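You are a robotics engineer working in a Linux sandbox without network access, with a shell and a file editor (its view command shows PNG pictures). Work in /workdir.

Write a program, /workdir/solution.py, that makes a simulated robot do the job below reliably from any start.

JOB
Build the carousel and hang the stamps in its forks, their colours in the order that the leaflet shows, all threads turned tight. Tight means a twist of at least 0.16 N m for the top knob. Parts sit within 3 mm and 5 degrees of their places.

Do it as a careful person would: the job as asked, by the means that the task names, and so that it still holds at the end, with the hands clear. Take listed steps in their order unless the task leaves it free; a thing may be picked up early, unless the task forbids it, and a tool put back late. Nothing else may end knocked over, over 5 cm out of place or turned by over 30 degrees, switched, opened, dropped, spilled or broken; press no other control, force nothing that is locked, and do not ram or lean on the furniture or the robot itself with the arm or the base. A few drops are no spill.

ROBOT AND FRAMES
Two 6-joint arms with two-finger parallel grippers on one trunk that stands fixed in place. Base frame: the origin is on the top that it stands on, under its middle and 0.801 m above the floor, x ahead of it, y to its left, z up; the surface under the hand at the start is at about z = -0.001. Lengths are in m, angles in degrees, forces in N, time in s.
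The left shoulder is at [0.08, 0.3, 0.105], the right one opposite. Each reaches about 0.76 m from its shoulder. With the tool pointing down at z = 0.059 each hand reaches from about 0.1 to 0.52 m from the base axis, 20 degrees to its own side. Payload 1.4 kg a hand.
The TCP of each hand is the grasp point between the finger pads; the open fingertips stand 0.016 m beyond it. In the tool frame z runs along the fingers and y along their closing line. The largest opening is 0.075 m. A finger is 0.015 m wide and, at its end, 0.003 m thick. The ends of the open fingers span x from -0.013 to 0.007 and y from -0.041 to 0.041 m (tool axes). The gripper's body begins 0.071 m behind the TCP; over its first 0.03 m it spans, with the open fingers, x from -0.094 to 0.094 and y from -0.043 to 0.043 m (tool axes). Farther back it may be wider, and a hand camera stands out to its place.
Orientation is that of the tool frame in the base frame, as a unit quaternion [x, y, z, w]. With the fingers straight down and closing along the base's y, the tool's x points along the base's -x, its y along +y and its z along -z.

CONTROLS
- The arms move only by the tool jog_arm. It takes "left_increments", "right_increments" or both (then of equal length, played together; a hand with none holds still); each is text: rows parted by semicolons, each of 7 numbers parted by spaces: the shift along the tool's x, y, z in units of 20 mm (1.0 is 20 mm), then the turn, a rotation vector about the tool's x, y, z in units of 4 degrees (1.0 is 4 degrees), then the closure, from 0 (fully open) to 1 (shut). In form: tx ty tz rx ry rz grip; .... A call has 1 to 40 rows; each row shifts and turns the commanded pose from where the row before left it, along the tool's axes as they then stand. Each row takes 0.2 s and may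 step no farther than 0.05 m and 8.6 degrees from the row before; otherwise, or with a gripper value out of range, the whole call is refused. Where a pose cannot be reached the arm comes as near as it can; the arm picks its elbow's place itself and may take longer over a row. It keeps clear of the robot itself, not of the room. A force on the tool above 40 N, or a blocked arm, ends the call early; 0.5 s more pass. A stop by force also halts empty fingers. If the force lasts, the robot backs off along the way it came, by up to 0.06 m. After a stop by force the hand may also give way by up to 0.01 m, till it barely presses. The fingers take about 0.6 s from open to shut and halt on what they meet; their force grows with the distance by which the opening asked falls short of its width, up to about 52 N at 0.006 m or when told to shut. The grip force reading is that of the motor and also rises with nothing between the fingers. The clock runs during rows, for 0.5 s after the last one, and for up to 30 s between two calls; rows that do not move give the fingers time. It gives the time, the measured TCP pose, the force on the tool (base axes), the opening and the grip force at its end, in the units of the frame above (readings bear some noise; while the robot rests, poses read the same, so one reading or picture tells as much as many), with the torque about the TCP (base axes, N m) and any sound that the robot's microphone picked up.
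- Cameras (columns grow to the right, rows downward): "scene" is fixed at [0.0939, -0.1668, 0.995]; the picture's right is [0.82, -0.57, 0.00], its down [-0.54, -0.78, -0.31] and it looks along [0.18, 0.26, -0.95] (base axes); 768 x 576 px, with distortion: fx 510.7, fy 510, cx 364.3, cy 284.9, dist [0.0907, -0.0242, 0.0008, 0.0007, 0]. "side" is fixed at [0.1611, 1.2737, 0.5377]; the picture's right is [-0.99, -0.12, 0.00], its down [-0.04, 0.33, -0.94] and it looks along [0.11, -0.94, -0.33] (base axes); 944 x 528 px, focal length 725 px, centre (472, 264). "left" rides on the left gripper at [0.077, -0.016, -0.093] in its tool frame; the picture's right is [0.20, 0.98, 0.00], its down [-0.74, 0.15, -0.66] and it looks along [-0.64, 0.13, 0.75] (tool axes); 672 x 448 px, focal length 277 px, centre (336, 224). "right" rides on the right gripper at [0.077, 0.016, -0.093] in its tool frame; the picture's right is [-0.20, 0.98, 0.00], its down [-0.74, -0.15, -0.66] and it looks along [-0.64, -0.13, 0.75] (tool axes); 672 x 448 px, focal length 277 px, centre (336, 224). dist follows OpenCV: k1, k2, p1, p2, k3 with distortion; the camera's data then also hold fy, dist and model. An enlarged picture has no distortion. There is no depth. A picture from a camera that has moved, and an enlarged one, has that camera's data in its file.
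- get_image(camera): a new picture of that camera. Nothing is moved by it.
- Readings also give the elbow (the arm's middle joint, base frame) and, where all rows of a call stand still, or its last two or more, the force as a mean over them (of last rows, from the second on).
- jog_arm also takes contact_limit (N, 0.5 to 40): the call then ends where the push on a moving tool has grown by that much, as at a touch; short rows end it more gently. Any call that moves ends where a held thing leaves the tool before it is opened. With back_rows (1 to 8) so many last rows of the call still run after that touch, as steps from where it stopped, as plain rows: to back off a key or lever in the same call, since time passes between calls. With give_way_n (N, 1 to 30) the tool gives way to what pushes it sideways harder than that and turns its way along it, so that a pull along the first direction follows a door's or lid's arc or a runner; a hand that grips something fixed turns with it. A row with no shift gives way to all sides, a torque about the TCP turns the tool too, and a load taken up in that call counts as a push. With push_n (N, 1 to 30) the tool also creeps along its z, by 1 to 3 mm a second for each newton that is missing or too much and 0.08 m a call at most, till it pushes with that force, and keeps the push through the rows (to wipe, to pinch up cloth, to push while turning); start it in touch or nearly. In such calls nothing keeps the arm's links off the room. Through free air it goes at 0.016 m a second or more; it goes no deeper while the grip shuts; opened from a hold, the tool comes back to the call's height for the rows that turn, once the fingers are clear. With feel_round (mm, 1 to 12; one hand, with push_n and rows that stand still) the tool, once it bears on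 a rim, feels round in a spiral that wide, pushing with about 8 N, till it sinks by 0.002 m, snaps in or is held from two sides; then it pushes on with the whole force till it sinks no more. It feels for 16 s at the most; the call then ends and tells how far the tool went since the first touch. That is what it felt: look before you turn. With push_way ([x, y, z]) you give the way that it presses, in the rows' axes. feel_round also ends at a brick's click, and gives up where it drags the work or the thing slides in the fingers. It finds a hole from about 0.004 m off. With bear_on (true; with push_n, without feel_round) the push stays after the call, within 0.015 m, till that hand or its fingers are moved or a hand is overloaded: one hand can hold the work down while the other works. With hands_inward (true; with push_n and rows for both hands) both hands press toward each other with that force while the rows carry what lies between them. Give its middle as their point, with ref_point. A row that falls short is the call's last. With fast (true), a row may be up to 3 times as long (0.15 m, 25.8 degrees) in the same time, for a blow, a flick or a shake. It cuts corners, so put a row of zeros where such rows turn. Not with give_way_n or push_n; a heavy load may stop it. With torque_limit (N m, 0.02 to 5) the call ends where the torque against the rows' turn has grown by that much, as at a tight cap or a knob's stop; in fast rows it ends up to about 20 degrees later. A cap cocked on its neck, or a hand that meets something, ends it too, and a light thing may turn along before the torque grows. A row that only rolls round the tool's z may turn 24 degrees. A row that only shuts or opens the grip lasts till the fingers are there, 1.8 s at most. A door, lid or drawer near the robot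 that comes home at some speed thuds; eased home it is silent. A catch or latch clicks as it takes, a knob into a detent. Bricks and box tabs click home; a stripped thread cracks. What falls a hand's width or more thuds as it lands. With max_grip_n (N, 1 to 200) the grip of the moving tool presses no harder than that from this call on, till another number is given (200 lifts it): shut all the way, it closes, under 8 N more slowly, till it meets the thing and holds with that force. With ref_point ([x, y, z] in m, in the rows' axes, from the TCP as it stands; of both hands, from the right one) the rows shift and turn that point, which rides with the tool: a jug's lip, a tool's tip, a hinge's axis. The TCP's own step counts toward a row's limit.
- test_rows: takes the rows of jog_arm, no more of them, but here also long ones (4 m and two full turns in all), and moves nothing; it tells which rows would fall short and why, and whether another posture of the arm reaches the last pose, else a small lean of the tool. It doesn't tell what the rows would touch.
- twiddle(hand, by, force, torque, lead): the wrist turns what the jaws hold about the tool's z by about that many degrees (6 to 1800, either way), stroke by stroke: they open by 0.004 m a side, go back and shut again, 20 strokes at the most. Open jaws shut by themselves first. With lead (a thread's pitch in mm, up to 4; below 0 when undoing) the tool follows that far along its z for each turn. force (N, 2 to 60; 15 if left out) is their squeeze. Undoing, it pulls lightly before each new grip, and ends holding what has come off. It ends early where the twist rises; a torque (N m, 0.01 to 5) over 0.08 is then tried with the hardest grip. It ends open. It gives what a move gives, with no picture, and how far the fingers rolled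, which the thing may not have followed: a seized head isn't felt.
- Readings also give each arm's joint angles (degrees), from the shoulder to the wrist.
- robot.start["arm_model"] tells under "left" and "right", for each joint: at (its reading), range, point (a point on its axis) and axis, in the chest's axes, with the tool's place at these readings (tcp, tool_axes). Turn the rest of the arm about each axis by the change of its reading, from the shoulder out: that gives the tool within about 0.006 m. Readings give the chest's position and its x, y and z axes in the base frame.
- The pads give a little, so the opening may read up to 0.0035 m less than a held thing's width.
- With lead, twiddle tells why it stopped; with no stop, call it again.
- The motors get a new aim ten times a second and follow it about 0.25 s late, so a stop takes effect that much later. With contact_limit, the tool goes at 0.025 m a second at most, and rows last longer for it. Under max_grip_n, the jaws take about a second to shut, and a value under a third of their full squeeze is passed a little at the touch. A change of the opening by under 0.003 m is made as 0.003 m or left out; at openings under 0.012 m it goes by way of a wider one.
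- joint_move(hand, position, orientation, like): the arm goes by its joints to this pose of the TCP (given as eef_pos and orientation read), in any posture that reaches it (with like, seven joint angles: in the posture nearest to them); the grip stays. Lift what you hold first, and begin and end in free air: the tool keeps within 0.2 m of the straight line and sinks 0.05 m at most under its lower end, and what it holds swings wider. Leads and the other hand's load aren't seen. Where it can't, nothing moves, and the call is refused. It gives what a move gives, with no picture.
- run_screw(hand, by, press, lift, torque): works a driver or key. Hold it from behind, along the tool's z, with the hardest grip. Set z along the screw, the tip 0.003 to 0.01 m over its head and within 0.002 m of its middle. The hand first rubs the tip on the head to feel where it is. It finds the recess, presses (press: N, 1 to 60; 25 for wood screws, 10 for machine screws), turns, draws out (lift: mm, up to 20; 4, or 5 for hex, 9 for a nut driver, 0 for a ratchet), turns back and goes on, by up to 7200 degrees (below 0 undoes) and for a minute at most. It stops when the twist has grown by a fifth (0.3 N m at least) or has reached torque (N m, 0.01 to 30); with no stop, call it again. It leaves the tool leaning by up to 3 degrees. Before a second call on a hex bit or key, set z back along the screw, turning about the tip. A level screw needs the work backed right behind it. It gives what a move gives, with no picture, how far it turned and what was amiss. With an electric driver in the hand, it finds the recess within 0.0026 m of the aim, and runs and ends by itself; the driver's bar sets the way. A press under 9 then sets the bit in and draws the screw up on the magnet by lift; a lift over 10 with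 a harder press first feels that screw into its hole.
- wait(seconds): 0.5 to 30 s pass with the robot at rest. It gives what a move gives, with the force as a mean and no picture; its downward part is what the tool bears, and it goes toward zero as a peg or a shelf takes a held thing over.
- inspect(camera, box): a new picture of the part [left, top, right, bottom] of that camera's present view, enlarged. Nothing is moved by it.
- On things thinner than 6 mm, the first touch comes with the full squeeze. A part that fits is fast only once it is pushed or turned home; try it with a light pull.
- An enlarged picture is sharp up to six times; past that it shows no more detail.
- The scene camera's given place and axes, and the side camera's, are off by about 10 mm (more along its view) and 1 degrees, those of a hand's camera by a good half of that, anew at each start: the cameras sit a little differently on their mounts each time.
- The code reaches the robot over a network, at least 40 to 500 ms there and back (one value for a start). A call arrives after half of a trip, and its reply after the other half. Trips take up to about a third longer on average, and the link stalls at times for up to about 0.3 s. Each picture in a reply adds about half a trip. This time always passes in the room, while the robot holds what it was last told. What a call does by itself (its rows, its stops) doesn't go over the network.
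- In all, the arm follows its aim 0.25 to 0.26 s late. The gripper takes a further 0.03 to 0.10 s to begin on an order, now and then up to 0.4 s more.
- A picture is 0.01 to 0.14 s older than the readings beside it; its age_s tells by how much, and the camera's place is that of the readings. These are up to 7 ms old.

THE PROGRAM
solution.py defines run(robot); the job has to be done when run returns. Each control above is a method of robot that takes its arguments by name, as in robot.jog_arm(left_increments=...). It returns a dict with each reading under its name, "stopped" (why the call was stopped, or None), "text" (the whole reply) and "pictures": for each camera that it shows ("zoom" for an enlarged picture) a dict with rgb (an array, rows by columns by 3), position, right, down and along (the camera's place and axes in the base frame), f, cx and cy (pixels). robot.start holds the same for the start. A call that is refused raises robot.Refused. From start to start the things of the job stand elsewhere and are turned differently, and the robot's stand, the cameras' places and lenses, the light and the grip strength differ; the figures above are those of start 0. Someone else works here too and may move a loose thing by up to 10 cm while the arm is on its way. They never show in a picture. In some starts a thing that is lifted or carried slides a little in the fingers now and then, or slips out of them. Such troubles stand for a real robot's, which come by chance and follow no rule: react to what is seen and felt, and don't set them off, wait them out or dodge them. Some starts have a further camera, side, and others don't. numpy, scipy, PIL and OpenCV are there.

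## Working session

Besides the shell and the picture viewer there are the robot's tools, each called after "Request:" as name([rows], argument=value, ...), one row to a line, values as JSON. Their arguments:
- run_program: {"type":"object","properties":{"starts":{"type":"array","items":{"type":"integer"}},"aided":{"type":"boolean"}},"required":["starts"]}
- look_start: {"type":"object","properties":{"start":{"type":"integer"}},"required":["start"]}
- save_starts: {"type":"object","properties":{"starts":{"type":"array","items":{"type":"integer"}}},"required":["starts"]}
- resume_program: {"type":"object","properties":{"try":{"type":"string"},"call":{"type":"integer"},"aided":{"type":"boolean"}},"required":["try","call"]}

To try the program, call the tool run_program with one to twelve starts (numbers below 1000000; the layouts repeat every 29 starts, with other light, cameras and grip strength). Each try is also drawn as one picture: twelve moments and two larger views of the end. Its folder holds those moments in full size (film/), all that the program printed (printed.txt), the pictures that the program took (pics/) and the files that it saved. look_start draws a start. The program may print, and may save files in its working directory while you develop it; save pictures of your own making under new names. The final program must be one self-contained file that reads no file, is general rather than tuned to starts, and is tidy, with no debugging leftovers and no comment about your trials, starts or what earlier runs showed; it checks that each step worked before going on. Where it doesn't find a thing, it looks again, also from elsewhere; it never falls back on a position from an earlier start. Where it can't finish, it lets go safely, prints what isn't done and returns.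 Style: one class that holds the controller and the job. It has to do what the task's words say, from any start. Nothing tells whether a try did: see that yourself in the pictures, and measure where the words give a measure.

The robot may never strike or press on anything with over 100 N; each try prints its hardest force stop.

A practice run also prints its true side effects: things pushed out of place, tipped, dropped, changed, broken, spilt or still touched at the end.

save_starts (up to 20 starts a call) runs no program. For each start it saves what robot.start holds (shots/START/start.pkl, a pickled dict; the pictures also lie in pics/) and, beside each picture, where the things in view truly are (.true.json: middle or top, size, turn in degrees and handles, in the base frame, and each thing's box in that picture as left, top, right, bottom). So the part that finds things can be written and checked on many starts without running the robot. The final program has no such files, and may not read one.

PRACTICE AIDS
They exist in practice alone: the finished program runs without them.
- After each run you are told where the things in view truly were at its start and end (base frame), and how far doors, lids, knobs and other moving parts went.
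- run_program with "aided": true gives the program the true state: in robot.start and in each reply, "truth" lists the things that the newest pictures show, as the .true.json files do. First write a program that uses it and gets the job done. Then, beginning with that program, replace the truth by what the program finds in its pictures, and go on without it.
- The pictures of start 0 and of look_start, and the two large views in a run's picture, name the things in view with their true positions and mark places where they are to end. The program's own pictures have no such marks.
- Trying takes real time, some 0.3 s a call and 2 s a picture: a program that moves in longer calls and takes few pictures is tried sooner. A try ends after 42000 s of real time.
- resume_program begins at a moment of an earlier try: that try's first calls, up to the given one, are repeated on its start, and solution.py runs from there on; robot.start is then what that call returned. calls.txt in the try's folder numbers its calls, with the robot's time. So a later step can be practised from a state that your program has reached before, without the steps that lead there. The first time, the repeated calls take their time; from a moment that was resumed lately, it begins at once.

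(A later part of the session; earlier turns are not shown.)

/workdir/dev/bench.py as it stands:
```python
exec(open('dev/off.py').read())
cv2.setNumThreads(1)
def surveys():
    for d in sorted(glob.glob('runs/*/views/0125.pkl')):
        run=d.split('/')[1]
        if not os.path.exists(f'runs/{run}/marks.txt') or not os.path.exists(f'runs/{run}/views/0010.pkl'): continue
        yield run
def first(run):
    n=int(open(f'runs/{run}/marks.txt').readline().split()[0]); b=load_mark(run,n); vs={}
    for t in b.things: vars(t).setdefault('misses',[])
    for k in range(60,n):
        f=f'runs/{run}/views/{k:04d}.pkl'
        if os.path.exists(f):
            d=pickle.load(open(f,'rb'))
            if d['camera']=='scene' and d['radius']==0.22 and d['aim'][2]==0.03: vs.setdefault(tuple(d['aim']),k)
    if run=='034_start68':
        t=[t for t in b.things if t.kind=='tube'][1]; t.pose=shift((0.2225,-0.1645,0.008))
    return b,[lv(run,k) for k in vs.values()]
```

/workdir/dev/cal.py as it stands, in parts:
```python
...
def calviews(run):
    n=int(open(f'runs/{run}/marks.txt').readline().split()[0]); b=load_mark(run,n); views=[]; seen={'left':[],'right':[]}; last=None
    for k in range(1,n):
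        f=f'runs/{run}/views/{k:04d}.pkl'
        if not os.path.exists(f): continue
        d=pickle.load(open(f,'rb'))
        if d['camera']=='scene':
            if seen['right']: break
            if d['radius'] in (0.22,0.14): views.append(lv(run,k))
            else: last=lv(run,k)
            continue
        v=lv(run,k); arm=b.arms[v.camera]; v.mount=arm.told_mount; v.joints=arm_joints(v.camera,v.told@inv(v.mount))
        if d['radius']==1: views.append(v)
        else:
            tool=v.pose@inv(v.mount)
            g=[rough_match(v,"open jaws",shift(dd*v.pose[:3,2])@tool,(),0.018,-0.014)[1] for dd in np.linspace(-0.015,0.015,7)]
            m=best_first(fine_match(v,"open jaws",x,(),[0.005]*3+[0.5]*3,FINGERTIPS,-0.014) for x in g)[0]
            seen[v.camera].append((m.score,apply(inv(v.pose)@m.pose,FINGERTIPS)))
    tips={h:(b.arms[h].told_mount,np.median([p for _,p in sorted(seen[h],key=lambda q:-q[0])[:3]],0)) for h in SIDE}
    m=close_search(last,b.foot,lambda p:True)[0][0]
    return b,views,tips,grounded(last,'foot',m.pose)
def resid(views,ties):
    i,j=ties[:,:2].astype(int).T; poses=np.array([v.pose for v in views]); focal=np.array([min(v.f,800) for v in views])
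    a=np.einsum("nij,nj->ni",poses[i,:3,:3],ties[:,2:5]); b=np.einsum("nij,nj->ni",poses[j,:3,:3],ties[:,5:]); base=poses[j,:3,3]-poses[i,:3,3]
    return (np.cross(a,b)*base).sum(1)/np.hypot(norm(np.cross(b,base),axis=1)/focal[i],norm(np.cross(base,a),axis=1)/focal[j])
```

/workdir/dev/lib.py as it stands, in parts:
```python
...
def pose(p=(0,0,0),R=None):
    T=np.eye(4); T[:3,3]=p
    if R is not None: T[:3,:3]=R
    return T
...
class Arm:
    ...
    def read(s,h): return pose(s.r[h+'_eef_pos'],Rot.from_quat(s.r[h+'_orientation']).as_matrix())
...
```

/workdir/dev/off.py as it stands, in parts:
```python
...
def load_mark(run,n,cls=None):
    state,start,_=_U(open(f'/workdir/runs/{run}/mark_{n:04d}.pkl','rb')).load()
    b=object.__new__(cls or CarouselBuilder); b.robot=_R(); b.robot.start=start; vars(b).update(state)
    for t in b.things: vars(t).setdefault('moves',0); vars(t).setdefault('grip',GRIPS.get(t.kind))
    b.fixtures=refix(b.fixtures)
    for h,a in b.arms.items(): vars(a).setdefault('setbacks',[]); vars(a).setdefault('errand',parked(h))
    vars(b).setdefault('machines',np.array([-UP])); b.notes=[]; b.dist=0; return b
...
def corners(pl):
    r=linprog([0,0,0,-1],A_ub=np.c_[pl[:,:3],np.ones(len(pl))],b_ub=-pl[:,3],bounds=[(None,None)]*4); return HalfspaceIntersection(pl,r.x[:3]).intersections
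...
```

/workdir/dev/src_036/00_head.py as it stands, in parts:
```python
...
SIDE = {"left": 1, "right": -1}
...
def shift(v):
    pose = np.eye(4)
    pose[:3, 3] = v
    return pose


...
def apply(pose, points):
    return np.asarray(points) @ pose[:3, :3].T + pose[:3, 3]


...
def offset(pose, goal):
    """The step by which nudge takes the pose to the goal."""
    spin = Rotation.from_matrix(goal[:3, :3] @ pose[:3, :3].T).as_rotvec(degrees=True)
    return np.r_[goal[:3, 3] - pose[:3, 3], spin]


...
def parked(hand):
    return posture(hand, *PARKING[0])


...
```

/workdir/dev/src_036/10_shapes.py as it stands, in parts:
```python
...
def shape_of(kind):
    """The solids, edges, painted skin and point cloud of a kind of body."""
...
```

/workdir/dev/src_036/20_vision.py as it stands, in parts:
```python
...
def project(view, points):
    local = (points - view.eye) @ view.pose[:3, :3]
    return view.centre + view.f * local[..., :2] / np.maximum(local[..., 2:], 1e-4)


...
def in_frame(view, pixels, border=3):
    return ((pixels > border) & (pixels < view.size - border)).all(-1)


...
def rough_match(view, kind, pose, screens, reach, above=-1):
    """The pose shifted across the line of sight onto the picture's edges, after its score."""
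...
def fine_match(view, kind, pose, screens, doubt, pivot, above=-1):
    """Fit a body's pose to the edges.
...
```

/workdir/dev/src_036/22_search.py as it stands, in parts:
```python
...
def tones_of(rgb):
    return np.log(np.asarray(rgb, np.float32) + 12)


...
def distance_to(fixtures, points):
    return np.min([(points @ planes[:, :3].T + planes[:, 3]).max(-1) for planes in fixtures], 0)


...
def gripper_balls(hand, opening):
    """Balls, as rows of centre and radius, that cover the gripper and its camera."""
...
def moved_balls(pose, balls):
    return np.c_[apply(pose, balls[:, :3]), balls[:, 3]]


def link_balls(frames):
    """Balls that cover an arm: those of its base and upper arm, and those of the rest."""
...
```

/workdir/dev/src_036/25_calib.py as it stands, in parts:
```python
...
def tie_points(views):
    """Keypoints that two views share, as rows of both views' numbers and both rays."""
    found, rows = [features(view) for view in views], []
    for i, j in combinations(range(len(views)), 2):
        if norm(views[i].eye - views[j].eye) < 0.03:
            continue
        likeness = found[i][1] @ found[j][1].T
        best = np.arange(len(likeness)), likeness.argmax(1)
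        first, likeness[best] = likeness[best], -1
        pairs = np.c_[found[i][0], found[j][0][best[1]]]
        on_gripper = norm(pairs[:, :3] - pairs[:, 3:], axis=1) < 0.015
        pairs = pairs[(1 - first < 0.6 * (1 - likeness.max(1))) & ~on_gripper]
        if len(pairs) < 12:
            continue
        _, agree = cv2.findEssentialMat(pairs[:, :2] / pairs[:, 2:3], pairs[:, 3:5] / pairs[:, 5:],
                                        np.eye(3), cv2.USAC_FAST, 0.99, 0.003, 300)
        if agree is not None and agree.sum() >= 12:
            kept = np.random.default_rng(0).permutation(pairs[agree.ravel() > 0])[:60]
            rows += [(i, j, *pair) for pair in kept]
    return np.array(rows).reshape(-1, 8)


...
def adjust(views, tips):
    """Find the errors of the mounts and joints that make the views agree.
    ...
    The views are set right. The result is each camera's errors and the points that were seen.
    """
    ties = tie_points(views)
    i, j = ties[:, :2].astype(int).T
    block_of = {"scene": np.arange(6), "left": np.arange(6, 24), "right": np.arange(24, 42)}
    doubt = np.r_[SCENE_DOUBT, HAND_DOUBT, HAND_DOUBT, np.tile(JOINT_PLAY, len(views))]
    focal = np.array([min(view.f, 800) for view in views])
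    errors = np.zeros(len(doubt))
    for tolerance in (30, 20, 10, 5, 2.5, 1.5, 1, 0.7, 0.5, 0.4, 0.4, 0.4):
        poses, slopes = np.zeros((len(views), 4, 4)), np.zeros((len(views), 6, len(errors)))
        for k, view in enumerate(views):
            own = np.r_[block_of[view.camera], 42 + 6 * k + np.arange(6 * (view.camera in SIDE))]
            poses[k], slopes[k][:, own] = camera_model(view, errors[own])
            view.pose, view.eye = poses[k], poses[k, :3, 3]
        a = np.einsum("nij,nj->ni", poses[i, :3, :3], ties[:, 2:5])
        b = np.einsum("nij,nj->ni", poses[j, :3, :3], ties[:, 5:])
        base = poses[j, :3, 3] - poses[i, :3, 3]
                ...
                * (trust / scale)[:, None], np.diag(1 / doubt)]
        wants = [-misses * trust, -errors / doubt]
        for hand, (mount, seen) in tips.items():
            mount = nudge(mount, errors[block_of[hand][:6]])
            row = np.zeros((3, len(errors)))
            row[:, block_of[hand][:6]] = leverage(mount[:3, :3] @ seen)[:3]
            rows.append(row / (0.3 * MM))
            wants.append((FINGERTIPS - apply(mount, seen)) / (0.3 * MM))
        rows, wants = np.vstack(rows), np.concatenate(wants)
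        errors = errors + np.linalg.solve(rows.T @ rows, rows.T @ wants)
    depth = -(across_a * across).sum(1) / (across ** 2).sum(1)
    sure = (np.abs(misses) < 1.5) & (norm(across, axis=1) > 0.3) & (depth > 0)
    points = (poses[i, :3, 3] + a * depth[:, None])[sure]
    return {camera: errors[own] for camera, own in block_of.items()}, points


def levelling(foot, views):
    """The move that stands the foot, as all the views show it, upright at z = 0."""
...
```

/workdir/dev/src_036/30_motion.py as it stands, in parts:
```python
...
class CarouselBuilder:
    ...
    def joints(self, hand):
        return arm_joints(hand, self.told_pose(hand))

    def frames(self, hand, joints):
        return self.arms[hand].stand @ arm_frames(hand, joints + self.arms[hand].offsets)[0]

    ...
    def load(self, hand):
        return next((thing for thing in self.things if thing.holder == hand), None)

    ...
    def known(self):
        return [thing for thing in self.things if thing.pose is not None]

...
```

```bash
cd /workdir && cat >> dev/cal.py <<'EOF'
def loadcal(f):
    views,tips,foot0,found=pickle.load(open(f,'rb'))
    for v,(r,d) in zip(views,found): v.rgb=cv2.imdecode(v.rgb,1); v.found=(r,d.astype(np.float32))
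    return views,tips,foot0
def quality(views,foot0):
    se=views[0].pose@inv(views[0].told); foot=se@foot0
    vs=[v for v in views if in_frame(v,project(v,foot[:3,3]))]
    level=levelling(foot,vs); f=inv(level)@shift((level@foot)[:3,3]*(1,1,0)); out={}
    for v in vs:
        m=fine_match(v,'foot',rough_match(v,'foot',f,(),0.02)[1],(),[0.015]*3+[2,2,0.1],shape_of('foot').middle)
        if m.score>0.5: out.setdefault(v.camera[0],[]).append(offset(f,m.pose)[:3]*1000)
    al=np.vstack(list(out.values())); med=np.median(al,0); d=norm(al-med,axis=1)
    return '%2d %4.1f %4.1f z%5.1f'%(len(al),np.median(d),np.percentile(d,90),np.median(out.get('s',[[0,0,99]]),0)[2])
EOF
cat > /tmp/c4.py <<'EOF'
exec(open('/workdir/dev/cal.py').read())
src=open('/workdir/src/25_calib.py').read()
mut=src.replace("        first, likeness[best] = likeness[best], -1\n","        mutual = likeness.argmax(0)[best[1]] == best[0]\n        first, likeness[best] = likeness[best], -1\n").replace("& ~on_gripper]","& mutual & ~on_gripper]")
more=mut.replace("for tolerance in (30, 20, 10, 5, 2.5, 1.5, 1, 0.7, 0.5, 0.4, 0.4, 0.4):","for tolerance in np.maximum(30 * 0.83 ** np.arange(28), 0.4):")
for f in sorted(glob.glob('/tmp/cal/*.pkl'))[::-1][int(sys.argv[1])::2]:
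    views,tips,foot0=loadcal(f); row=[]
    for s in (src,mut,more):
        exec(s); features=lambda v:v.found
        t=time.time(); ties=tie_points(views); tie_points=lambda v:ties; adjust(views,tips); t=time.time()-t; r=resid(views,ties)
        row.append('%5d/%5d %s %2.0fs'%((abs(r)<0.6).sum(),len(r),quality(views,foot0),t))
    print(f[9:-4].ljust(13),' | '.join(row),flush=True)
EOF
(python3 /tmp/c4.py 0 & python3 /tmp/c4.py 1; wait) | sort
```

```text
018_start11    8007/11301 19  1.4  2.3 z -1.8  8s |  7670/ 8933 19  1.4  2.4 z -1.9  8s |  7670/ 8933 19  1.5  2.5 z -2.1  9s
018_start6     7290/ 9663 26  2.4  4.1 z -2.7  8s |  7074/ 8356 25  2.2  4.0 z -2.4  8s |  7074/ 8356 26  2.3  4.0 z -2.5  9s
021_start34    6180/ 9362 21  1.8  3.0 z  1.2  8s |  5922/ 7072 21  1.8  3.3 z  0.9  7s |  5920/ 7072 21  1.8  3.3 z  0.9  8s
021_start38    7648/10439 22  1.8  5.1 z -0.1  8s |  7335/ 8613 22  2.1  5.4 z -0.2  7s |  7329/ 8613 22  2.2  5.7 z -0.3  8s
021_start39    6234/ 8583 21  1.9  3.5 z  2.1  8s |  6041/ 7127 22  1.6  4.0 z  2.6  8s |  6035/ 7127 21  1.8  4.0 z  2.5  8s
022_start35    7578/10372 20  1.5  3.4 z  0.3  8s |  7445/ 8648 20  1.8  3.7 z -0.6  8s |  7449/ 8648 20  1.8  3.7 z -0.7  8s
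022_start36    7267/ 9820 18  1.0  2.2 z -1.3  8s |  6936/ 8061 18  1.1  2.5 z -1.5  8s |  6937/ 8061 18  1.2  2.5 z -1.6  8s
022_start37    6634/ 8609 19  1.3  1.9 z  1.6  8s |  6420/ 7280 19  1.0  2.0 z  0.9  8s |  6421/ 7280 19  1.1  2.0 z  0.9  8s
022_start40   10524/13769 26  1.2  3.2 z -1.2  8s | 10270/11969 25  0.9  3.1 z -0.8  7s | 10270/11969 25  0.9  3.2 z -0.8  8s
022_start62    8517/11191 25  2.4  4.5 z -3.1  9s |  8204/ 9528 25  2.6  4.7 z -3.3  8s |  8206/ 9528 25  2.6  4.7 z -3.3  9s
029_start29    6073/ 8047 21  1.2  2.7 z -1.3  8s |  5681/ 6652 21  1.2  2.5 z -0.5  7s |  5680/ 6652 21  1.2  2.5 z -0.6  8s
029_start30    5713/ 9071 23  1.4  2.3 z  0.2  9s |  5640/ 6627 23  1.5  2.2 z  0.4  9s |  5643/ 6627 23  1.4  2.2 z  0.3  9s
029_start32    6861/ 9264 22  3.0  5.0 z  0.8  8s |  6666/ 7893 22  3.1  5.0 z  1.4  7s |  6664/ 7893 22  3.0  5.1 z  1.2  8s
029_start42    6789/ 9074 22  0.9  1.7 z -0.3  7s |  6509/ 7622 22  0.8  1.6 z -0.1  6s |  6515/ 7622 22  0.8  1.6 z -0.0  7s
029_start43   10116/13230 21  2.9  4.2 z -0.4  8s |  9859/11309 21  2.8  4.2 z -0.0  8s |  9856/11309 21  2.9  4.2 z -0.1  8s
034_start58    6010/ 8813 21  1.2  3.5 z  1.3  9s |  5806/ 6936 21  1.1  3.5 z  1.0  8s |  5804/ 6936 21  1.0  3.6 z  1.0  8s
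034_start59    6058/ 8271 21  1.4  2.8 z  1.9  9s |  5860/ 6766 21  1.3  2.8 z  1.8  8s |  5858/ 6766 21  1.3  2.8 z  1.8  9s
034_start63    4423/ 7664 21  1.6  3.8 z  4.2  9s |  4334/ 5955 21  3.6  6.3 z  6.7  8s |  4437/ 5955 21  4.9  6.2 z  5.9  8s
034_start67    8463/11444 19  1.7  3.3 z -1.0 10s |  8186/ 9457 19  1.5  3.2 z -0.1  9s |  8183/ 9457 19  1.6  3.3 z -0.3  9s
034_start68    7068/ 9841 23  2.2  2.9 z -2.4 10s |  6870/ 8076 23  2.2  3.9 z -2.7 10s |  6863/ 8076 23  2.2  3.0 z -2.8 11s
035_start64    8607/11518 20  1.9  4.5 z  0.7 10s |  8430/ 9707 20  1.7  4.5 z  0.6 10s |  8434/ 9707 20  1.7  4.5 z  0.5 11s
035_start66    8609/11389 19  1.0  2.9 z  0.5  9s |  8362/ 9429 19  1.1  2.9 z -0.2  9s |  8354/ 9429 19  1.0  3.0 z -0.2 11s
035_start68    7068/ 9743 23  2.1  3.0 z -2.6  8s |  6813/ 7884 23  1.9  2.9 z -2.2 10s |  6811/ 7884 23  1.9  2.9 z -2.1 11s
035_start70    5626/ 8160 23  1.7  4.2 z -1.5  8s |  5410/ 6313 23  1.6  4.1 z -1.3  8s |  5407/ 6313 23  1.6  4.2 z -1.3  8s
035_start92   10445/13556 19  1.7  4.8 z -0.1  8s | 10265/11503 19  1.7  4.7 z  0.2  8s | 10270/11503 18  1.6  3.0 z  0.2  8s
036_start100   6662/11273 20  8.2 13.8 z 15.9  8s |  7159/ 8941 21 13.2 14.4 z 12.1  8s |  7337/ 8941 20 13.5 18.4 z  7.5  8s
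036_start88    5301/ 7274 20  1.5  2.7 z  1.4  7s |  5162/ 6101 20  1.5  2.8 z  1.5  7s |  5162/ 6101 20  1.5  2.8 z  1.4  7s
036_start90    4406/ 6950 23  0.8  3.6 z  3.5  8s |  4200/ 5231 23  0.8  3.2 z  3.1  7s |  4199/ 5231 23  0.8  3.2 z  3.0  7s
036_start94    7812/10534 19  1.1  1.5 z  0.4  8s |  7566/ 8701 19  1.2  1.7 z  0.8  7s |  7561/ 8701 19  1.2  1.6 z  0.7  8s
```

```bash
cd /workdir && cat > /tmp/c5.py <<'EOF'
exec(open('/workdir/dev/cal.py').read())
src=open('/workdir/src/25_calib.py').read()
mut=src.replace("        first, likeness[best] = likeness[best], -1\n","        mutual = likeness.argmax(0)[best[1]] == best[0]\n        first, likeness[best] = likeness[best], -1\n").replace("& ~on_gripper]","& mutual & ~on_gripper]")
mut=mut.replace("    depth = -(across_a","    global E; E=errors/doubt\n    depth = -(across_a").replace("        rows, wants = np.vstack(rows)","        print(tolerance,'base y',errors[[19,37]]*1000,'scene',errors[:3]*1000,'chi',np.sum((errors/doubt)[:42]**2).round(),np.sum((errors/doubt)[42:]**2).round(),'inl',(abs(misses)<1.5).sum())\n        rows, wants = np.vstack(rows)")
for run in sys.argv[1:]:
    views,tips,foot0=loadcal(f'/tmp/cal/{run}.pkl'); exec(mut); features=lambda v:v.found
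    ties=tie_points(views); tie_points=lambda v:ties; adjust(views,tips); r=resid(views,ties)
    for k,v in enumerate(views):
        own=(ties[:,0]==k)|(ties[:,1]==k)
        print(v.camera,v.n,own.sum(),(abs(r[own])<0.6).sum(),*((E[42+6*k:48+6*k].round(1),v.joints.round()) if v.camera in SIDE else ()))
EOF
python3 /tmp/c5.py 036_start100
```

```text
30 base y [0. 0.] scene [0. 0. 0.] chi 0.0 0.0 inl 8616
20 base y [ 2.3  -2.49] scene [-1.1   1.76  1.45] chi 13.0 1.0 inl 8560
10 base y [ 3.08 -3.46] scene [-0.42  3.48  2.69] chi 15.0 3.0 inl 8436
5 base y [ 4.38 -5.01] scene [0.19 5.62 4.26] chi 18.0 16.0 inl 8334
2.5 base y [ 5.34 -6.06] scene [1.79 6.42 5.65] chi 21.0 45.0 inl 8131
1.5 base y [ 6.38 -7.07] scene [7.09 6.17 7.39] chi 24.0 83.0 inl 7943
1 base y [ 7.29 -7.96] scene [11.95  6.    8.74] chi 28.0 112.0 inl 7670
0.7 base y [ 8.23 -8.98] scene [15.    6.72  9.34] chi 33.0 126.0 inl 7434
0.5 base y [  9.19 -10.1 ] scene [16.97  8.14  8.7 ] chi 38.0 134.0 inl 7187
0.4 base y [ 10.17 -11.11] scene [18.35  8.47  5.22] chi 40.0 129.0 inl 7031
0.4 base y [ 11.04 -12.03] scene [18.91  8.91  4.02] chi 43.0 129.0 inl 7097
0.4 base y [ 11.73 -12.75] scene [19.7   9.14  3.09] chi 46.0 128.0 inl 7159
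scene 7 29 9
scene 8 20 2
scene 9 54 8
scene 10 12 0
scene 11 0 0
scene 12 75 12
scene 13 54 13
scene 14 454 295
scene 15 665 535
scene 16 446 357
scene 18 545 409
scene 19 488 397
left 22 690 586 [-0.4  0.4 -0.1 -0.1  0.2  1. ] [-67.  -1.  98.  71.  43. -28.]
left 26 415 367 [-0.6 -0.2 -0.   0.2  0.1  0.4] [-32.  -3. 102.  75.  84. -45.]
left 29 479 391 [ 0.3  0.1  0.3  0.1 -0.3 -0.2] [-39. -20. 102.  81.  82.   7.]
left 32 677 540 [-0.4  0.1  0.3  0.1  0.5  0.3] [-30. -39. 112.  76.  72. -81.]
left 36 1085 1007 [ 0.4  1.3  0.7 -0.3  0.5  0. ] [-34. -45. 130.  49.  59.  15.]
left 39 506 435 [-0.2 -0.2 -0.4  0.4  0.3  0.8] [ -3. -28. 105.  71. 103.  63.]
left 42 1026 919 [ 0.1  0.1 -0.1 -0.2  0.  -0.7] [ 26. -26.  98.  64.  98.  -4.]
left 46 713 574 [-0.5  0.2  0.1  0.9 -0.1 -0.2] [ 48. -18. 112.  58. 101.  32.]
left 49 833 731 [ 0.6  0.3  0.1 -0.2  0.1 -0.7] [ 47. -29. 104.  77. 125.  71.]
left 52 635 553 [ 0.2 -1.  -0.7 -0.3 -0.5  0.6] [ 27. -44. 124.  73. 137. 105.]
left 56 624 549 [-0.5 -1.5 -1.  -1.5  0.8 -0. ] [ 30. -69. 145.  50.  86.  25.]
left 59 323 238 [ 0.8  0.7  0.7  1.  -0.7 -0.3] [ 77. -23. 124.  57. 120.  -2.]
left 62 652 560 [-1.  -0.1  0.3  0.1 -1.2  0.2] [ 90.  -6. 110.  76. 133.  42.]
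left 66 692 504 [ 1.2 -0.1 -0.3 -0.3  0.3 -1.2] [ 58.  17.  75.  77. 117.  83.]
right 72 409 234 [-0.4  0.5  0.8  1.2  0.4  2.8] [ -8.  -8.  93.  78.  43. -16.]
right 76 47 18 [-0.  -0.4 -0.7 -0.5 -1.3  0.7] [ -4.   0. 100.  80.  94. -48.]
right 79 185 157 [ 0.6  0.5  1.   1.7 -0.1  0.6] [ -8. -22. 124.  58.  40. -56.]
right 82 304 247 [-1.  -1.3 -1.  -1.2  0.4  0. ] [   0.  -44.  123.   82.   49. -107.]
right 86 422 373 [-0.3 -1.6 -2.  -2.7 -0.6  1. ] [ 43. -44. 114.  71.  75. -52.]
right 89 283 233 [0.2 1.5 0.4 0.4 0.6 0.3] [ 28. -19. 120.  45.  66.   6.]
right 92 474 312 [ 0.5  0.1  1.1  0.6  0.3 -2.1] [52.  2. 94. 48. 87. 49.]
right 96 444 364 [-0.4  1.9  1.6  1.9  0.4  1. ] [ 70.  -5. 100.  42. 100. -43.]
right 99 404 345 [ 0.3  0.9  0.6  0.6 -0.8 -0.6] [ 88. -15. 109.  47. 121.  14.]
right 102 502 389 [ 0.2 -0.6  0.2  1.3  0.1 -1. ] [ 74. -33. 133.  28. 105.  54.]
right 106 330 295 [ 0.3 -1.8 -2.4 -3.8 -0.3  0.6] [ 81. -60. 133.  55. 107. -13.]
right 109 848 582 [ 0.8 -0.7 -0.3 -0.   0.6 -2. ] [ 87.  -1.  90.  62. 135. 100.]
right 112 635 524 [-0.6  0.2 -0.3 -0.6 -0.2 -0.6] [ 88.   6.  83.  80. 131.  43.]
right 116 403 254 [-0.2  0.9  1.   1.3  0.4 -0.9] [63. 25. 64. 79. 98. 13.]
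```

```bash
cd /workdir && cat > /tmp/c6.py <<'EOF'
exec(open('/workdir/dev/cal.py').read())
run='036_start100'
A={k:lv(run,k) for k in range(7,17)}; B={k:lv(run,k) for k in range(120,135)}
ims=[]
for k,a in A.items():
    for j,b in B.items():
        if b.radius==0.22 and np.allclose(a.aim,b.aim):
            K=lambda v:np.array([[v.f,0,v.centre[0]-.5],[0,v.f,v.centre[1]-.5],[0,0,1]])
            Hm=K(a)@a.told[:3,:3].T@b.told[:3,:3]@inv(K(b)); w=cv2.warpPerspective(b.rgb,Hm,tuple(a.size))
            print(k,j,a.told[:3,3],b.told[:3,3])
            ims.append(cv2.resize(np.clip(0.3*a.rgb+90+3*(w.astype(float)-a.rgb),0,255).astype('u1')[...,::-1],(480,360),interpolation=cv2.INTER_AREA))
cv2.imwrite('/tmp/m.jpg',np.vstack([np.hstack(ims[1:4]),np.hstack(ims[6:9])]))
EOF
python3 /tmp/c6.py; grep -n -i "stopp\|sound" runs/036_start100/log.txt | head -5; awk '$1<120' runs/036_start100/replies.txt | grep jog | sed -E 's/^([0-9]+).*left_contact_force: (\[[^]]*\]).*right_contact_force: (\[[^]]*\]).*/\1 \2 \3/' | tr '\n' ';'
```

```text
7 125 [ 0.25 -0.09  1.08] [ 0.25 -0.09  1.08]
8 126 [ 0.25 -0.09  1.08] [ 0.25 -0.09  1.08]
9 127 [ 0.25 -0.09  1.08] [ 0.25 -0.09  1.08]
10 128 [ 0.25 -0.09  1.08] [ 0.25 -0.09  1.08]
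11 129 [ 0.25 -0.09  1.08] [ 0.25 -0.09  1.08]
12 130 [ 0.25 -0.09  1.08] [ 0.25 -0.09  1.08]
13 131 [ 0.25 -0.09  1.08] [ 0.25 -0.09  1.08]
14 132 [ 0.25 -0.09  1.08] [ 0.25 -0.09  1.08]
15 133 [ 0.25 -0.09  1.08] [ 0.25 -0.09  1.08]
16 134 [ 0.25 -0.09  1.08] [ 0.25 -0.09  1.08]
1 [0.2, -0.6, 0.3] [0.0, 0.2, 1.3];3 [-3.6, 4.3, 4.3] [-0.1, -0.4, 0.0];4 [-3.9, 2.5, 2.2] [0.1, 1.2, -0.1];6 [-1.4, 3.2, 3.3] [0.8, -0.2, 0.7];21 [1.9, 3.3, 3.0] [-0.9, -1.4, 2.8];25 [-3.1, -1.1, -2.6] [-0.7, -0.3, 3.1];28 [2.8, 1.5, 1.4] [-1.4, -1.2, 1.8];31 [0.1, -0.4, 3.3] [-1.1, -0.4, 1.9];35 [0.8, 1.2, 3.0] [-1.4, -1.6, 3.0];38 [-1.5, 1.3, -4.4] [-2.6, -1.8, 3.2];41 [1.3, 0.6, 2.0] [-1.2, -1.6, 1.7];45 [1.1, -0.2, 2.6] [-1.5, -2.0, 2.8];48 [0.8, -1.6, 1.1] [-1.1, -1.5, 2.9];51 [-0.5, -0.8, 1.9] [-0.8, -1.1, 2.2];55 [0.9, 2.4, 3.1] [-1.2, -0.8, 2.2];58 [-0.9, -2.3, 0.8] [-1.2, -0.6, 2.1];61 [2.0, 4.1, -2.3] [-2.1, -1.2, 2.1];65 [-2.6, 4.7, -3.5] [-0.7, -2.3, 3.9];67 [-2.2, 4.4, -3.4] [-1.7, -1.2, 2.4];69 [2.0, -0.9, -0.9] [0.0, -1.9, 2.9];71 [-1.3, -0.2, 0.3] [3.8, -2.4, 3.8];75 [0.2, -0.1, -0.6] [3.7, -0.1, 2.4];78 [-0.3, 0.7, -0.2] [3.8, -0.3, 2.2];81 [0.8, 0.0, -0.5] [-0.2, 1.9, -1.1];85 [-0.4, -0.3, -0.8] [-1.6, 1.3, 1.2];88 [0.1, 0.0, -0.1] [2.5, 1.5, 2.9];91 [1.4, -1.1, -1.3] [0.3, 1.1, 1.3];95 [-0.1, -0.1, -0.4] [1.1, 1.9, 1.3];98 [-0.3, -1.1, -1.2] [0.2, 2.8, 2.1];101 [0.6, -0.2, -0.2] [-0.7, 1.7, 3.9];105 [-0.6, -0.4, -0.2] [1.3, -0.2, 2.4];108 [-1.0, 0.2, -0.1] [0.7, -4.6, -3.7];111 [1.3, 0.7, -1.1] [0.3, -3.1, -1.3];115 [-0.2, 0.2, 0.2] [-3.0, -6.7, -4.4];117 [-0.8, -0.5, -0.3] [0.2, 0.9, 1.0];119 [-0.5, 0.4, -0.6] [5.2, 5.4, -5.0];
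```

View /tmp/m.jpg

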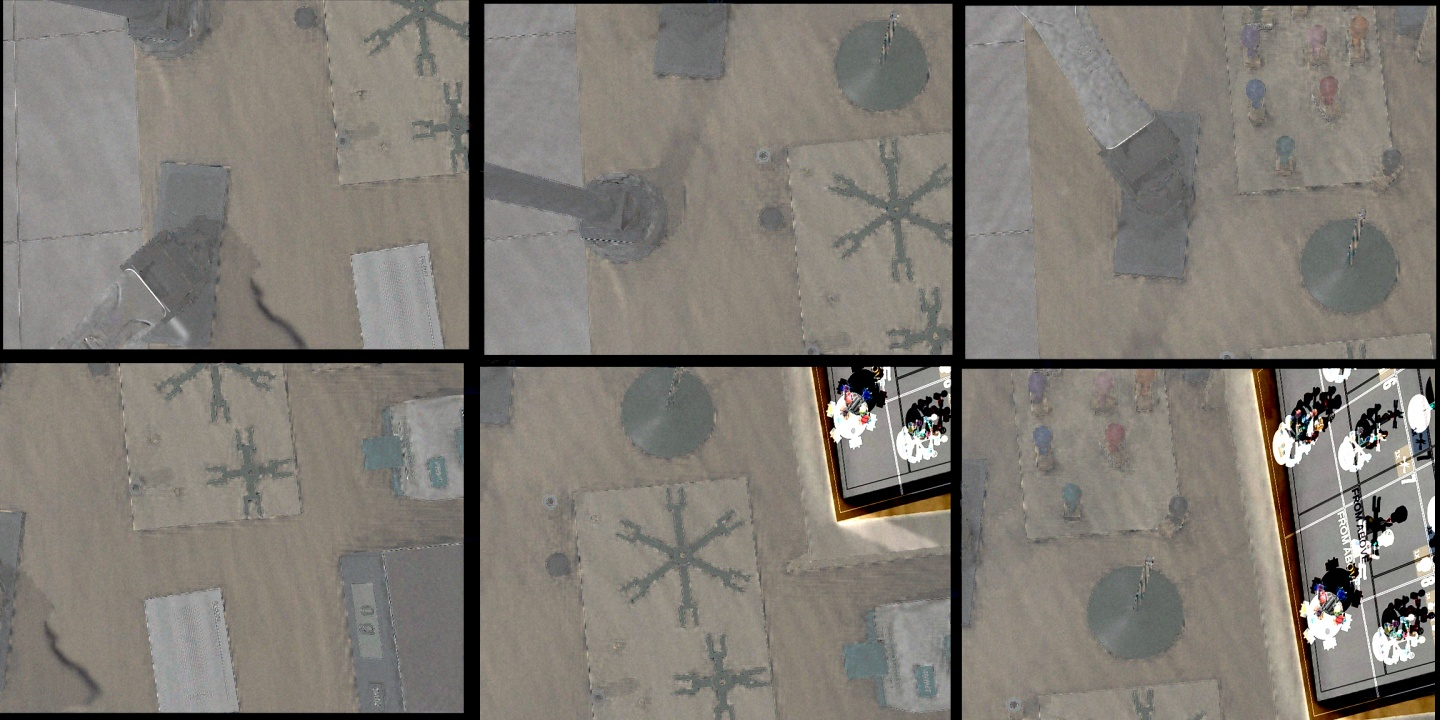

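```bash
cd /workdir && cat > /tmp/c7.py <<'EOF'
exec(open('/workdir/dev/cal.py').read())
ims=[]
for run in surveys():
    n=int(open(f'runs/{run}/marks.txt').readline().split()[0]); T={}
    for k in range(1,n):
        f=f'runs/{run}/views/{k:04d}.pkl'
        if os.path.exists(f):
            d=pickle.load(open(f,'rb'))
            if d['camera']=='scene' and d['radius']==0.22 and d['aim'][2]==0.03: T.setdefault(tuple(d['aim']),[]).append(k)
    out=[]; best=(0,None)
    for aim,ks in T.items():
        if aim[0]<0.3 or len(ks)<2: continue
        a,b=lv(run,ks[0]),lv(run,ks[-1])
        K=lambda v:np.array([[v.f,0,v.centre[0]-.5],[0,v.f,v.centre[1]-.5],[0,0,1]])
        Hm=K(a)@a.told[:3,:3].T@b.told[:3,:3]@inv(K(b)); w=cv2.warpPerspective(b.rgb,Hm,tuple(a.size),dst=a.rgb.copy(),borderMode=cv2.BORDER_TRANSPARENT)
        c=int((np.abs(cv2.GaussianBlur(tones_of(w)-tones_of(a.rgb),(0,0),2)).max(2)>0.4).sum()); out.append(c)
        if c>best[0]: best=c,cv2.resize(np.clip(0.3*a.rgb+90+2*(w.astype(float)-a.rgb),0,255).astype('u1')[...,::-1],(400,300),interpolation=cv2.INTER_AREA)
    print(run,out)
    if best[0]>30: im=best[1].copy(); cv2.putText(im,run,(5,20),0,0.6,(0,0,255),2); ims.append(im)
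ims+=[0*ims[0]]*(-len(ims)%4)
cv2.imwrite('/tmp/m.jpg',np.vstack([np.hstack(ims[k:k+4]) for k in range(0,len(ims),4)]))
EOF
python3 /tmp/c7.py | tr '\n' ';'
```

```text
018_start11 [12483, 547, 929, 11946, 36918];018_start6 [0, 0, 0, 0, 88];021_start34 [1471, 0, 0, 0, 2824];021_start38 [0, 0, 0, 39, 15];021_start39 [0, 0, 0, 0, 0];022_start35 [0, 0, 0, 0, 0];022_start36 [0, 0, 0, 0, 0];022_start37 [0, 0, 0, 0, 223];022_start40 [0, 0, 0, 0, 0];022_start62 [0, 0, 0, 0, 0];029_start29 [0, 0, 0, 0, 0];029_start30 [0, 0, 0, 0, 0];029_start32 [22, 0, 0, 0, 0];029_start42 [0, 0, 0, 0];029_start43 [0, 0, 0, 0, 28];034_start58 [0, 0, 0, 0, 0];034_start59 [111, 0, 0, 0, 0];034_start63 [0, 7060, 14496, 7705, 959];034_start67 [0, 0, 0, 0, 0];034_start68 [35376, 17957, 704, 30547, 56264];035_start64 [0, 0, 0, 0, 0];035_start66 [0, 0, 0, 69, 499];035_start68 [0, 0, 0, 0, 0];035_start70 [0, 0, 0, 0, 0];035_start92 [0, 0, 0, 0, 0];036_start100 [0, 0, 15046, 36529, 31007];036_start88 [58, 0, 0, 0, 0];036_start90 [0, 0, 0, 0, 0];036_start94 [0, 0, 0, 0, 0];
```

View /tmp/m.jpg

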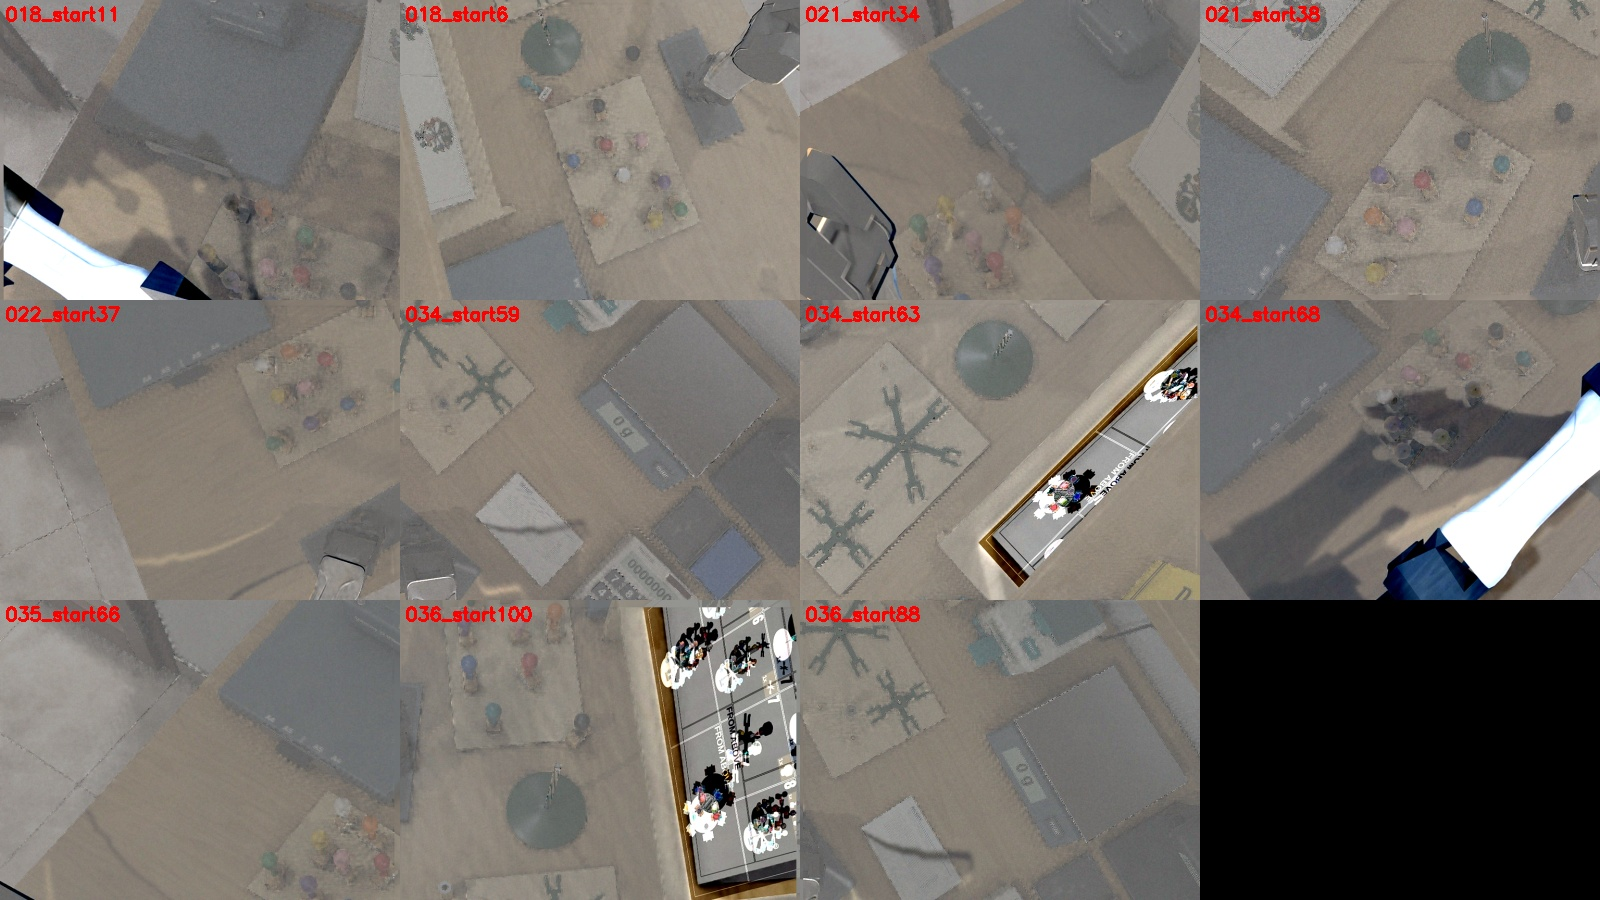

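```bash
cd /workdir && cat > /tmp/c8.py <<'EOF'
exec(open('/workdir/dev/cal.py').read())
for run in surveys():
    n=int(open(f'runs/{run}/marks.txt').readline().split()[0]); b=load_mark(run,n)
    Jn=np.loadtxt(f'runs/{run}/joints.txt') if os.path.exists(f'runs/{run}/joints.txt') else None
    if Jn is None or Jn.shape[1]<27: continue
    Jn=Jn[Jn[:,0]<125]; out=[]; prev={}
    for row in Jn:
        h='left' if row[1]>0 else 'right'; path=[prev.get(h,row[21:27]),row[21:27],row[15:21]]; prev[h]=row[15:21]; g=[]
        for a,c in zip(path,path[1:]):
            for q in np.linspace(a,c,8):
                fr=b.frames(h,q); near,far=link_balls(fr); balls=np.vstack([near,far,moved_balls(fr[-1],gripper_balls(h,0.075))])
                g.append(((distance_to(b.fixtures[4:5],balls[:,:3])-np.maximum(balls[:,3],0)).min(),distance_to(b.fixtures[4:5],fr[-1,:3,3])))
        out.append((*(np.min(g,0)*1000).round().astype(int).tolist(),int(row[0])))
    print(run,sorted(out)[:3])
EOF
python3 /tmp/c8.py; cat runs/036_start100/printed.txt | head
```

```text
018_start11 [(85, 120, 84), (93, 119, 50), (140, 205, 2)]
018_start6 [(10, 67, 124), (11, 85, 120), (14, 68, 118)]
021_start34 [(98, 146, 92), (110, 128, 70), (114, 159, 99)]
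021_start38 [(43, 108, 1), (43, 108, 3), (126, 144, 88)]
021_start39 [(140, 180, 75), (142, 195, 111), (142, 198, 108)]
022_start35 [(123, 169, 31), (125, 169, 28), (131, 171, 35)]
022_start36 [(117, 184, 116), (135, 157, 70), (151, 210, 112)]
022_start37 [(12, 89, 4), (12, 89, 6), (70, 131, 1)]
022_start40 [(106, 123, 70), (115, 163, 121), (142, 207, 4)]
022_start62 [(94, 173, 4), (94, 173, 6), (95, 161, 1)]
029_start29 [(68, 138, 1), (68, 138, 3), (92, 170, 4)]
029_start30 [(82, 101, 119), (113, 163, 115), (113, 163, 117)]
029_start32 [(29, 55, 69), (118, 149, 119), (129, 175, 25)]
029_start42 [(79, 133, 23), (79, 135, 26), (108, 133, 117)]
029_start43 [(98, 145, 111), (98, 147, 108), (100, 139, 25)]
034_start58 [(71, 142, 1), (71, 142, 3), (89, 129, 99)]
034_start59 [(110, 161, 102), (110, 161, 106), (114, 171, 4)]
034_start63 [(-12, 16, 69), (100, 148, 91), (106, 162, 21)]
034_start67 [(110, 155, 111), (137, 159, 91), (137, 162, 88)]
034_start68 [(67, 92, 119), (115, 142, 69), (140, 194, 101)]
035_start64 [(74, 107, 70), (111, 146, 120), (112, 175, 109)]
035_start66 [(15, 88, 4), (15, 88, 6), (73, 134, 1)]
035_start68 [(67, 92, 119), (114, 141, 69), (140, 194, 101)]
035_start70 [(45, 81, 119), (75, 139, 1), (75, 139, 3)]
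035_start92 [(124, 155, 90), (129, 169, 87), (138, 155, 94)]
036_start100 [(-21, 17, 69), (85, 140, 25), (85, 142, 28)]
036_start88 [(112, 169, 4), (112, 169, 6), (113, 164, 101)]
036_start90 [(29, 56, 69), (165, 195, 25), (166, 198, 28)]
036_start94 [(124, 186, 111), (161, 200, 115), (168, 229, 4)]
```

```bash
cd /workdir && cat > /tmp/c9.py <<'EOF'
exec(open('/workdir/dev/cal.py').read())
rows=[]
for run in surveys():
    n=int(open(f'runs/{run}/marks.txt').readline().split()[0]); b=load_mark(run,n); b.reply=b.robot.start
    out=[]
    rod=cKDTree(apply(b.foot.pose,shape_of('foot').cloud)); oth=cKDTree(np.vstack([apply(t.pose,shape_of(t.kind).cloud) for t in b.known()[1:]]))
    for h in SIDE:
        g=[]
        for q in np.linspace(b.joints(h),parked(h),60):
            fr=b.frames(h,q); near,far=link_balls(fr); balls=np.vstack([far,moved_balls(fr[-1],gripper_balls(h,0.046))]); r=np.maximum(balls[:,3],0)
            g.append([(distance_to(b.fixtures[4:],balls[:,:3])-r).min(),(rod.query(balls[:,:3])[0]-r).min(),(oth.query(balls[:,:3])[0]-r).min()])
        g=np.array(g)*1000; out.append(' '.join('%3d>%3d'%(a,c) for a,c in zip(g[0],g.min(0))))
    c=corners(b.fixtures[5]); c=c[c[:,2]>0.13]; c=c[np.argsort(c[:,0])][:2]; c=c[np.argsort(c[:,1])]
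    rows.append((int(run.split('start')[1])%29,run[9:],(b.foot.pose[:2,3]*1000).astype(int),(c[:,:2]*1000).astype(int).ravel(),' | '.join(out)))
for r in sorted(rows,key=lambda r:r[0]): print(*r)
EOF
python3 /tmp/c9.py
```

```text
0 29 [374  95] [ 456 -164  531  334]  30> 30 153>153  32> 29 |  35> 31 323>323 101>101
0 58 [373  94] [ 456 -163  532  334]  32> 32 154>154  35> 35 |  41> 36 322>322 107>107
1 30 [378 103] [ 507 -158  514  345] 248>248 400>400 131>131 |  64> 64 332>332 114>114
1 59 [378 102] [ 507 -160  517  343] 251>251 397>397 124>124 |  59> 59 330>330 107>107
1 88 [378 102] [ 505 -162  516  341] 248>248 398>398 128>128 |  66> 65 334>334 115>115
3 32 [313 156] [498 -58 459 444] 167>167 339>339  89> 89 |  70> 67 391>391 107>107
3 90 [312 156] [499 -55 460 446] 168>168 337>337  89> 89 |  70> 67 389>389 105>105
4 62 [351 114] [ 471 -166  551  331]  49> 49 135>135  59> 59 |  47> 43 347>347 119>119
5 34 [269 164] [389 -88 404 414] 149>149 296>296  47> 47 |  12> 12 408>408 139>139
5 63 [273 166] [394 -68 406 435] 139>139 298>298  52> 52 |  17> 13 412>412 139>139
5 92 [314 208] [438 -39 452 464] 184>184 288>288  66> 66 |  41> 38 433>433 146>146
6 6 [301 115] [ 455 -118  464  385]  22> 21 140>140  77> 76 |  52> 51 359>359 126>126
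6 35 [303 115] [ 457 -117  465  386] 195>195 345>345  63> 63 |  51> 47 357>357 118>118
6 64 [300 116] [ 457 -116  464  387] 194>194 335>335  62> 62 |  51> 47 353>353 121>121
7 36 [281 178] [ 447 -106  465  397] 195>195 294>294  48> 48 |  39> 38 419>419 126>126
7 94 [280 178] [ 447 -103  465  400] 197>197 298>298  53> 53 |  44> 40 420>420 131>131
8 37 [316 -26] [ 437 -249  519  247]  36> 36 272>272  46> 46 |  16> 16 229>229 104> 99
8 66 [317 -28] [ 437 -251  521  245]  38> 38 277>277  53> 53 |  15> 15 232>232 110>105
9 38 [317 129] [ 430 -102  497  396]  28> 28 129>129  66> 57 |  25> 20 366>366 117>117
9 67 [323 229] [436  -2 505 496] 238>238 266>266  97> 97 |  23> 20 461>461 158>158
10 39 [305 149] [445 -90 503 409] 251>251 323>323 111>111 |  34> 28 384>384 112>112
10 68 [304 149] [444 -91 502 409] 249>249 320>320 110>110 |  32> 27 382>382 111>111
10 68 [305 149] [444 -92 501 408] 248>248 321>321 110>110 |  33> 27 382>382 114>114
11 11 [260 129] [ 434 -121  426  382] 158>158 335>335 117>117 |  41> 39 378>378 118>118
11 40 [258 129] [ 433 -120  426  383] 159>159 329>329 115>115 |  42> 39 375>375 118>118
12 70 [350 108] [ 442 -178  525  318]  33> 33 143>143  51> 51 |  32> 25 337>337 116>116
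13 42 [303 221] [466  25 365 519]  98> 98 271>271  44> 44 |  67> 67 452>452 147>147
13 100 [306 229] [462  54 368 549] 101>101 275>275  50> 50 |  68> 65 471>471 159>159
14 43 [308 134] [393 -91 444 409] 184>184 332>332  76> 76 |  10> 10 373>373 123>123
```

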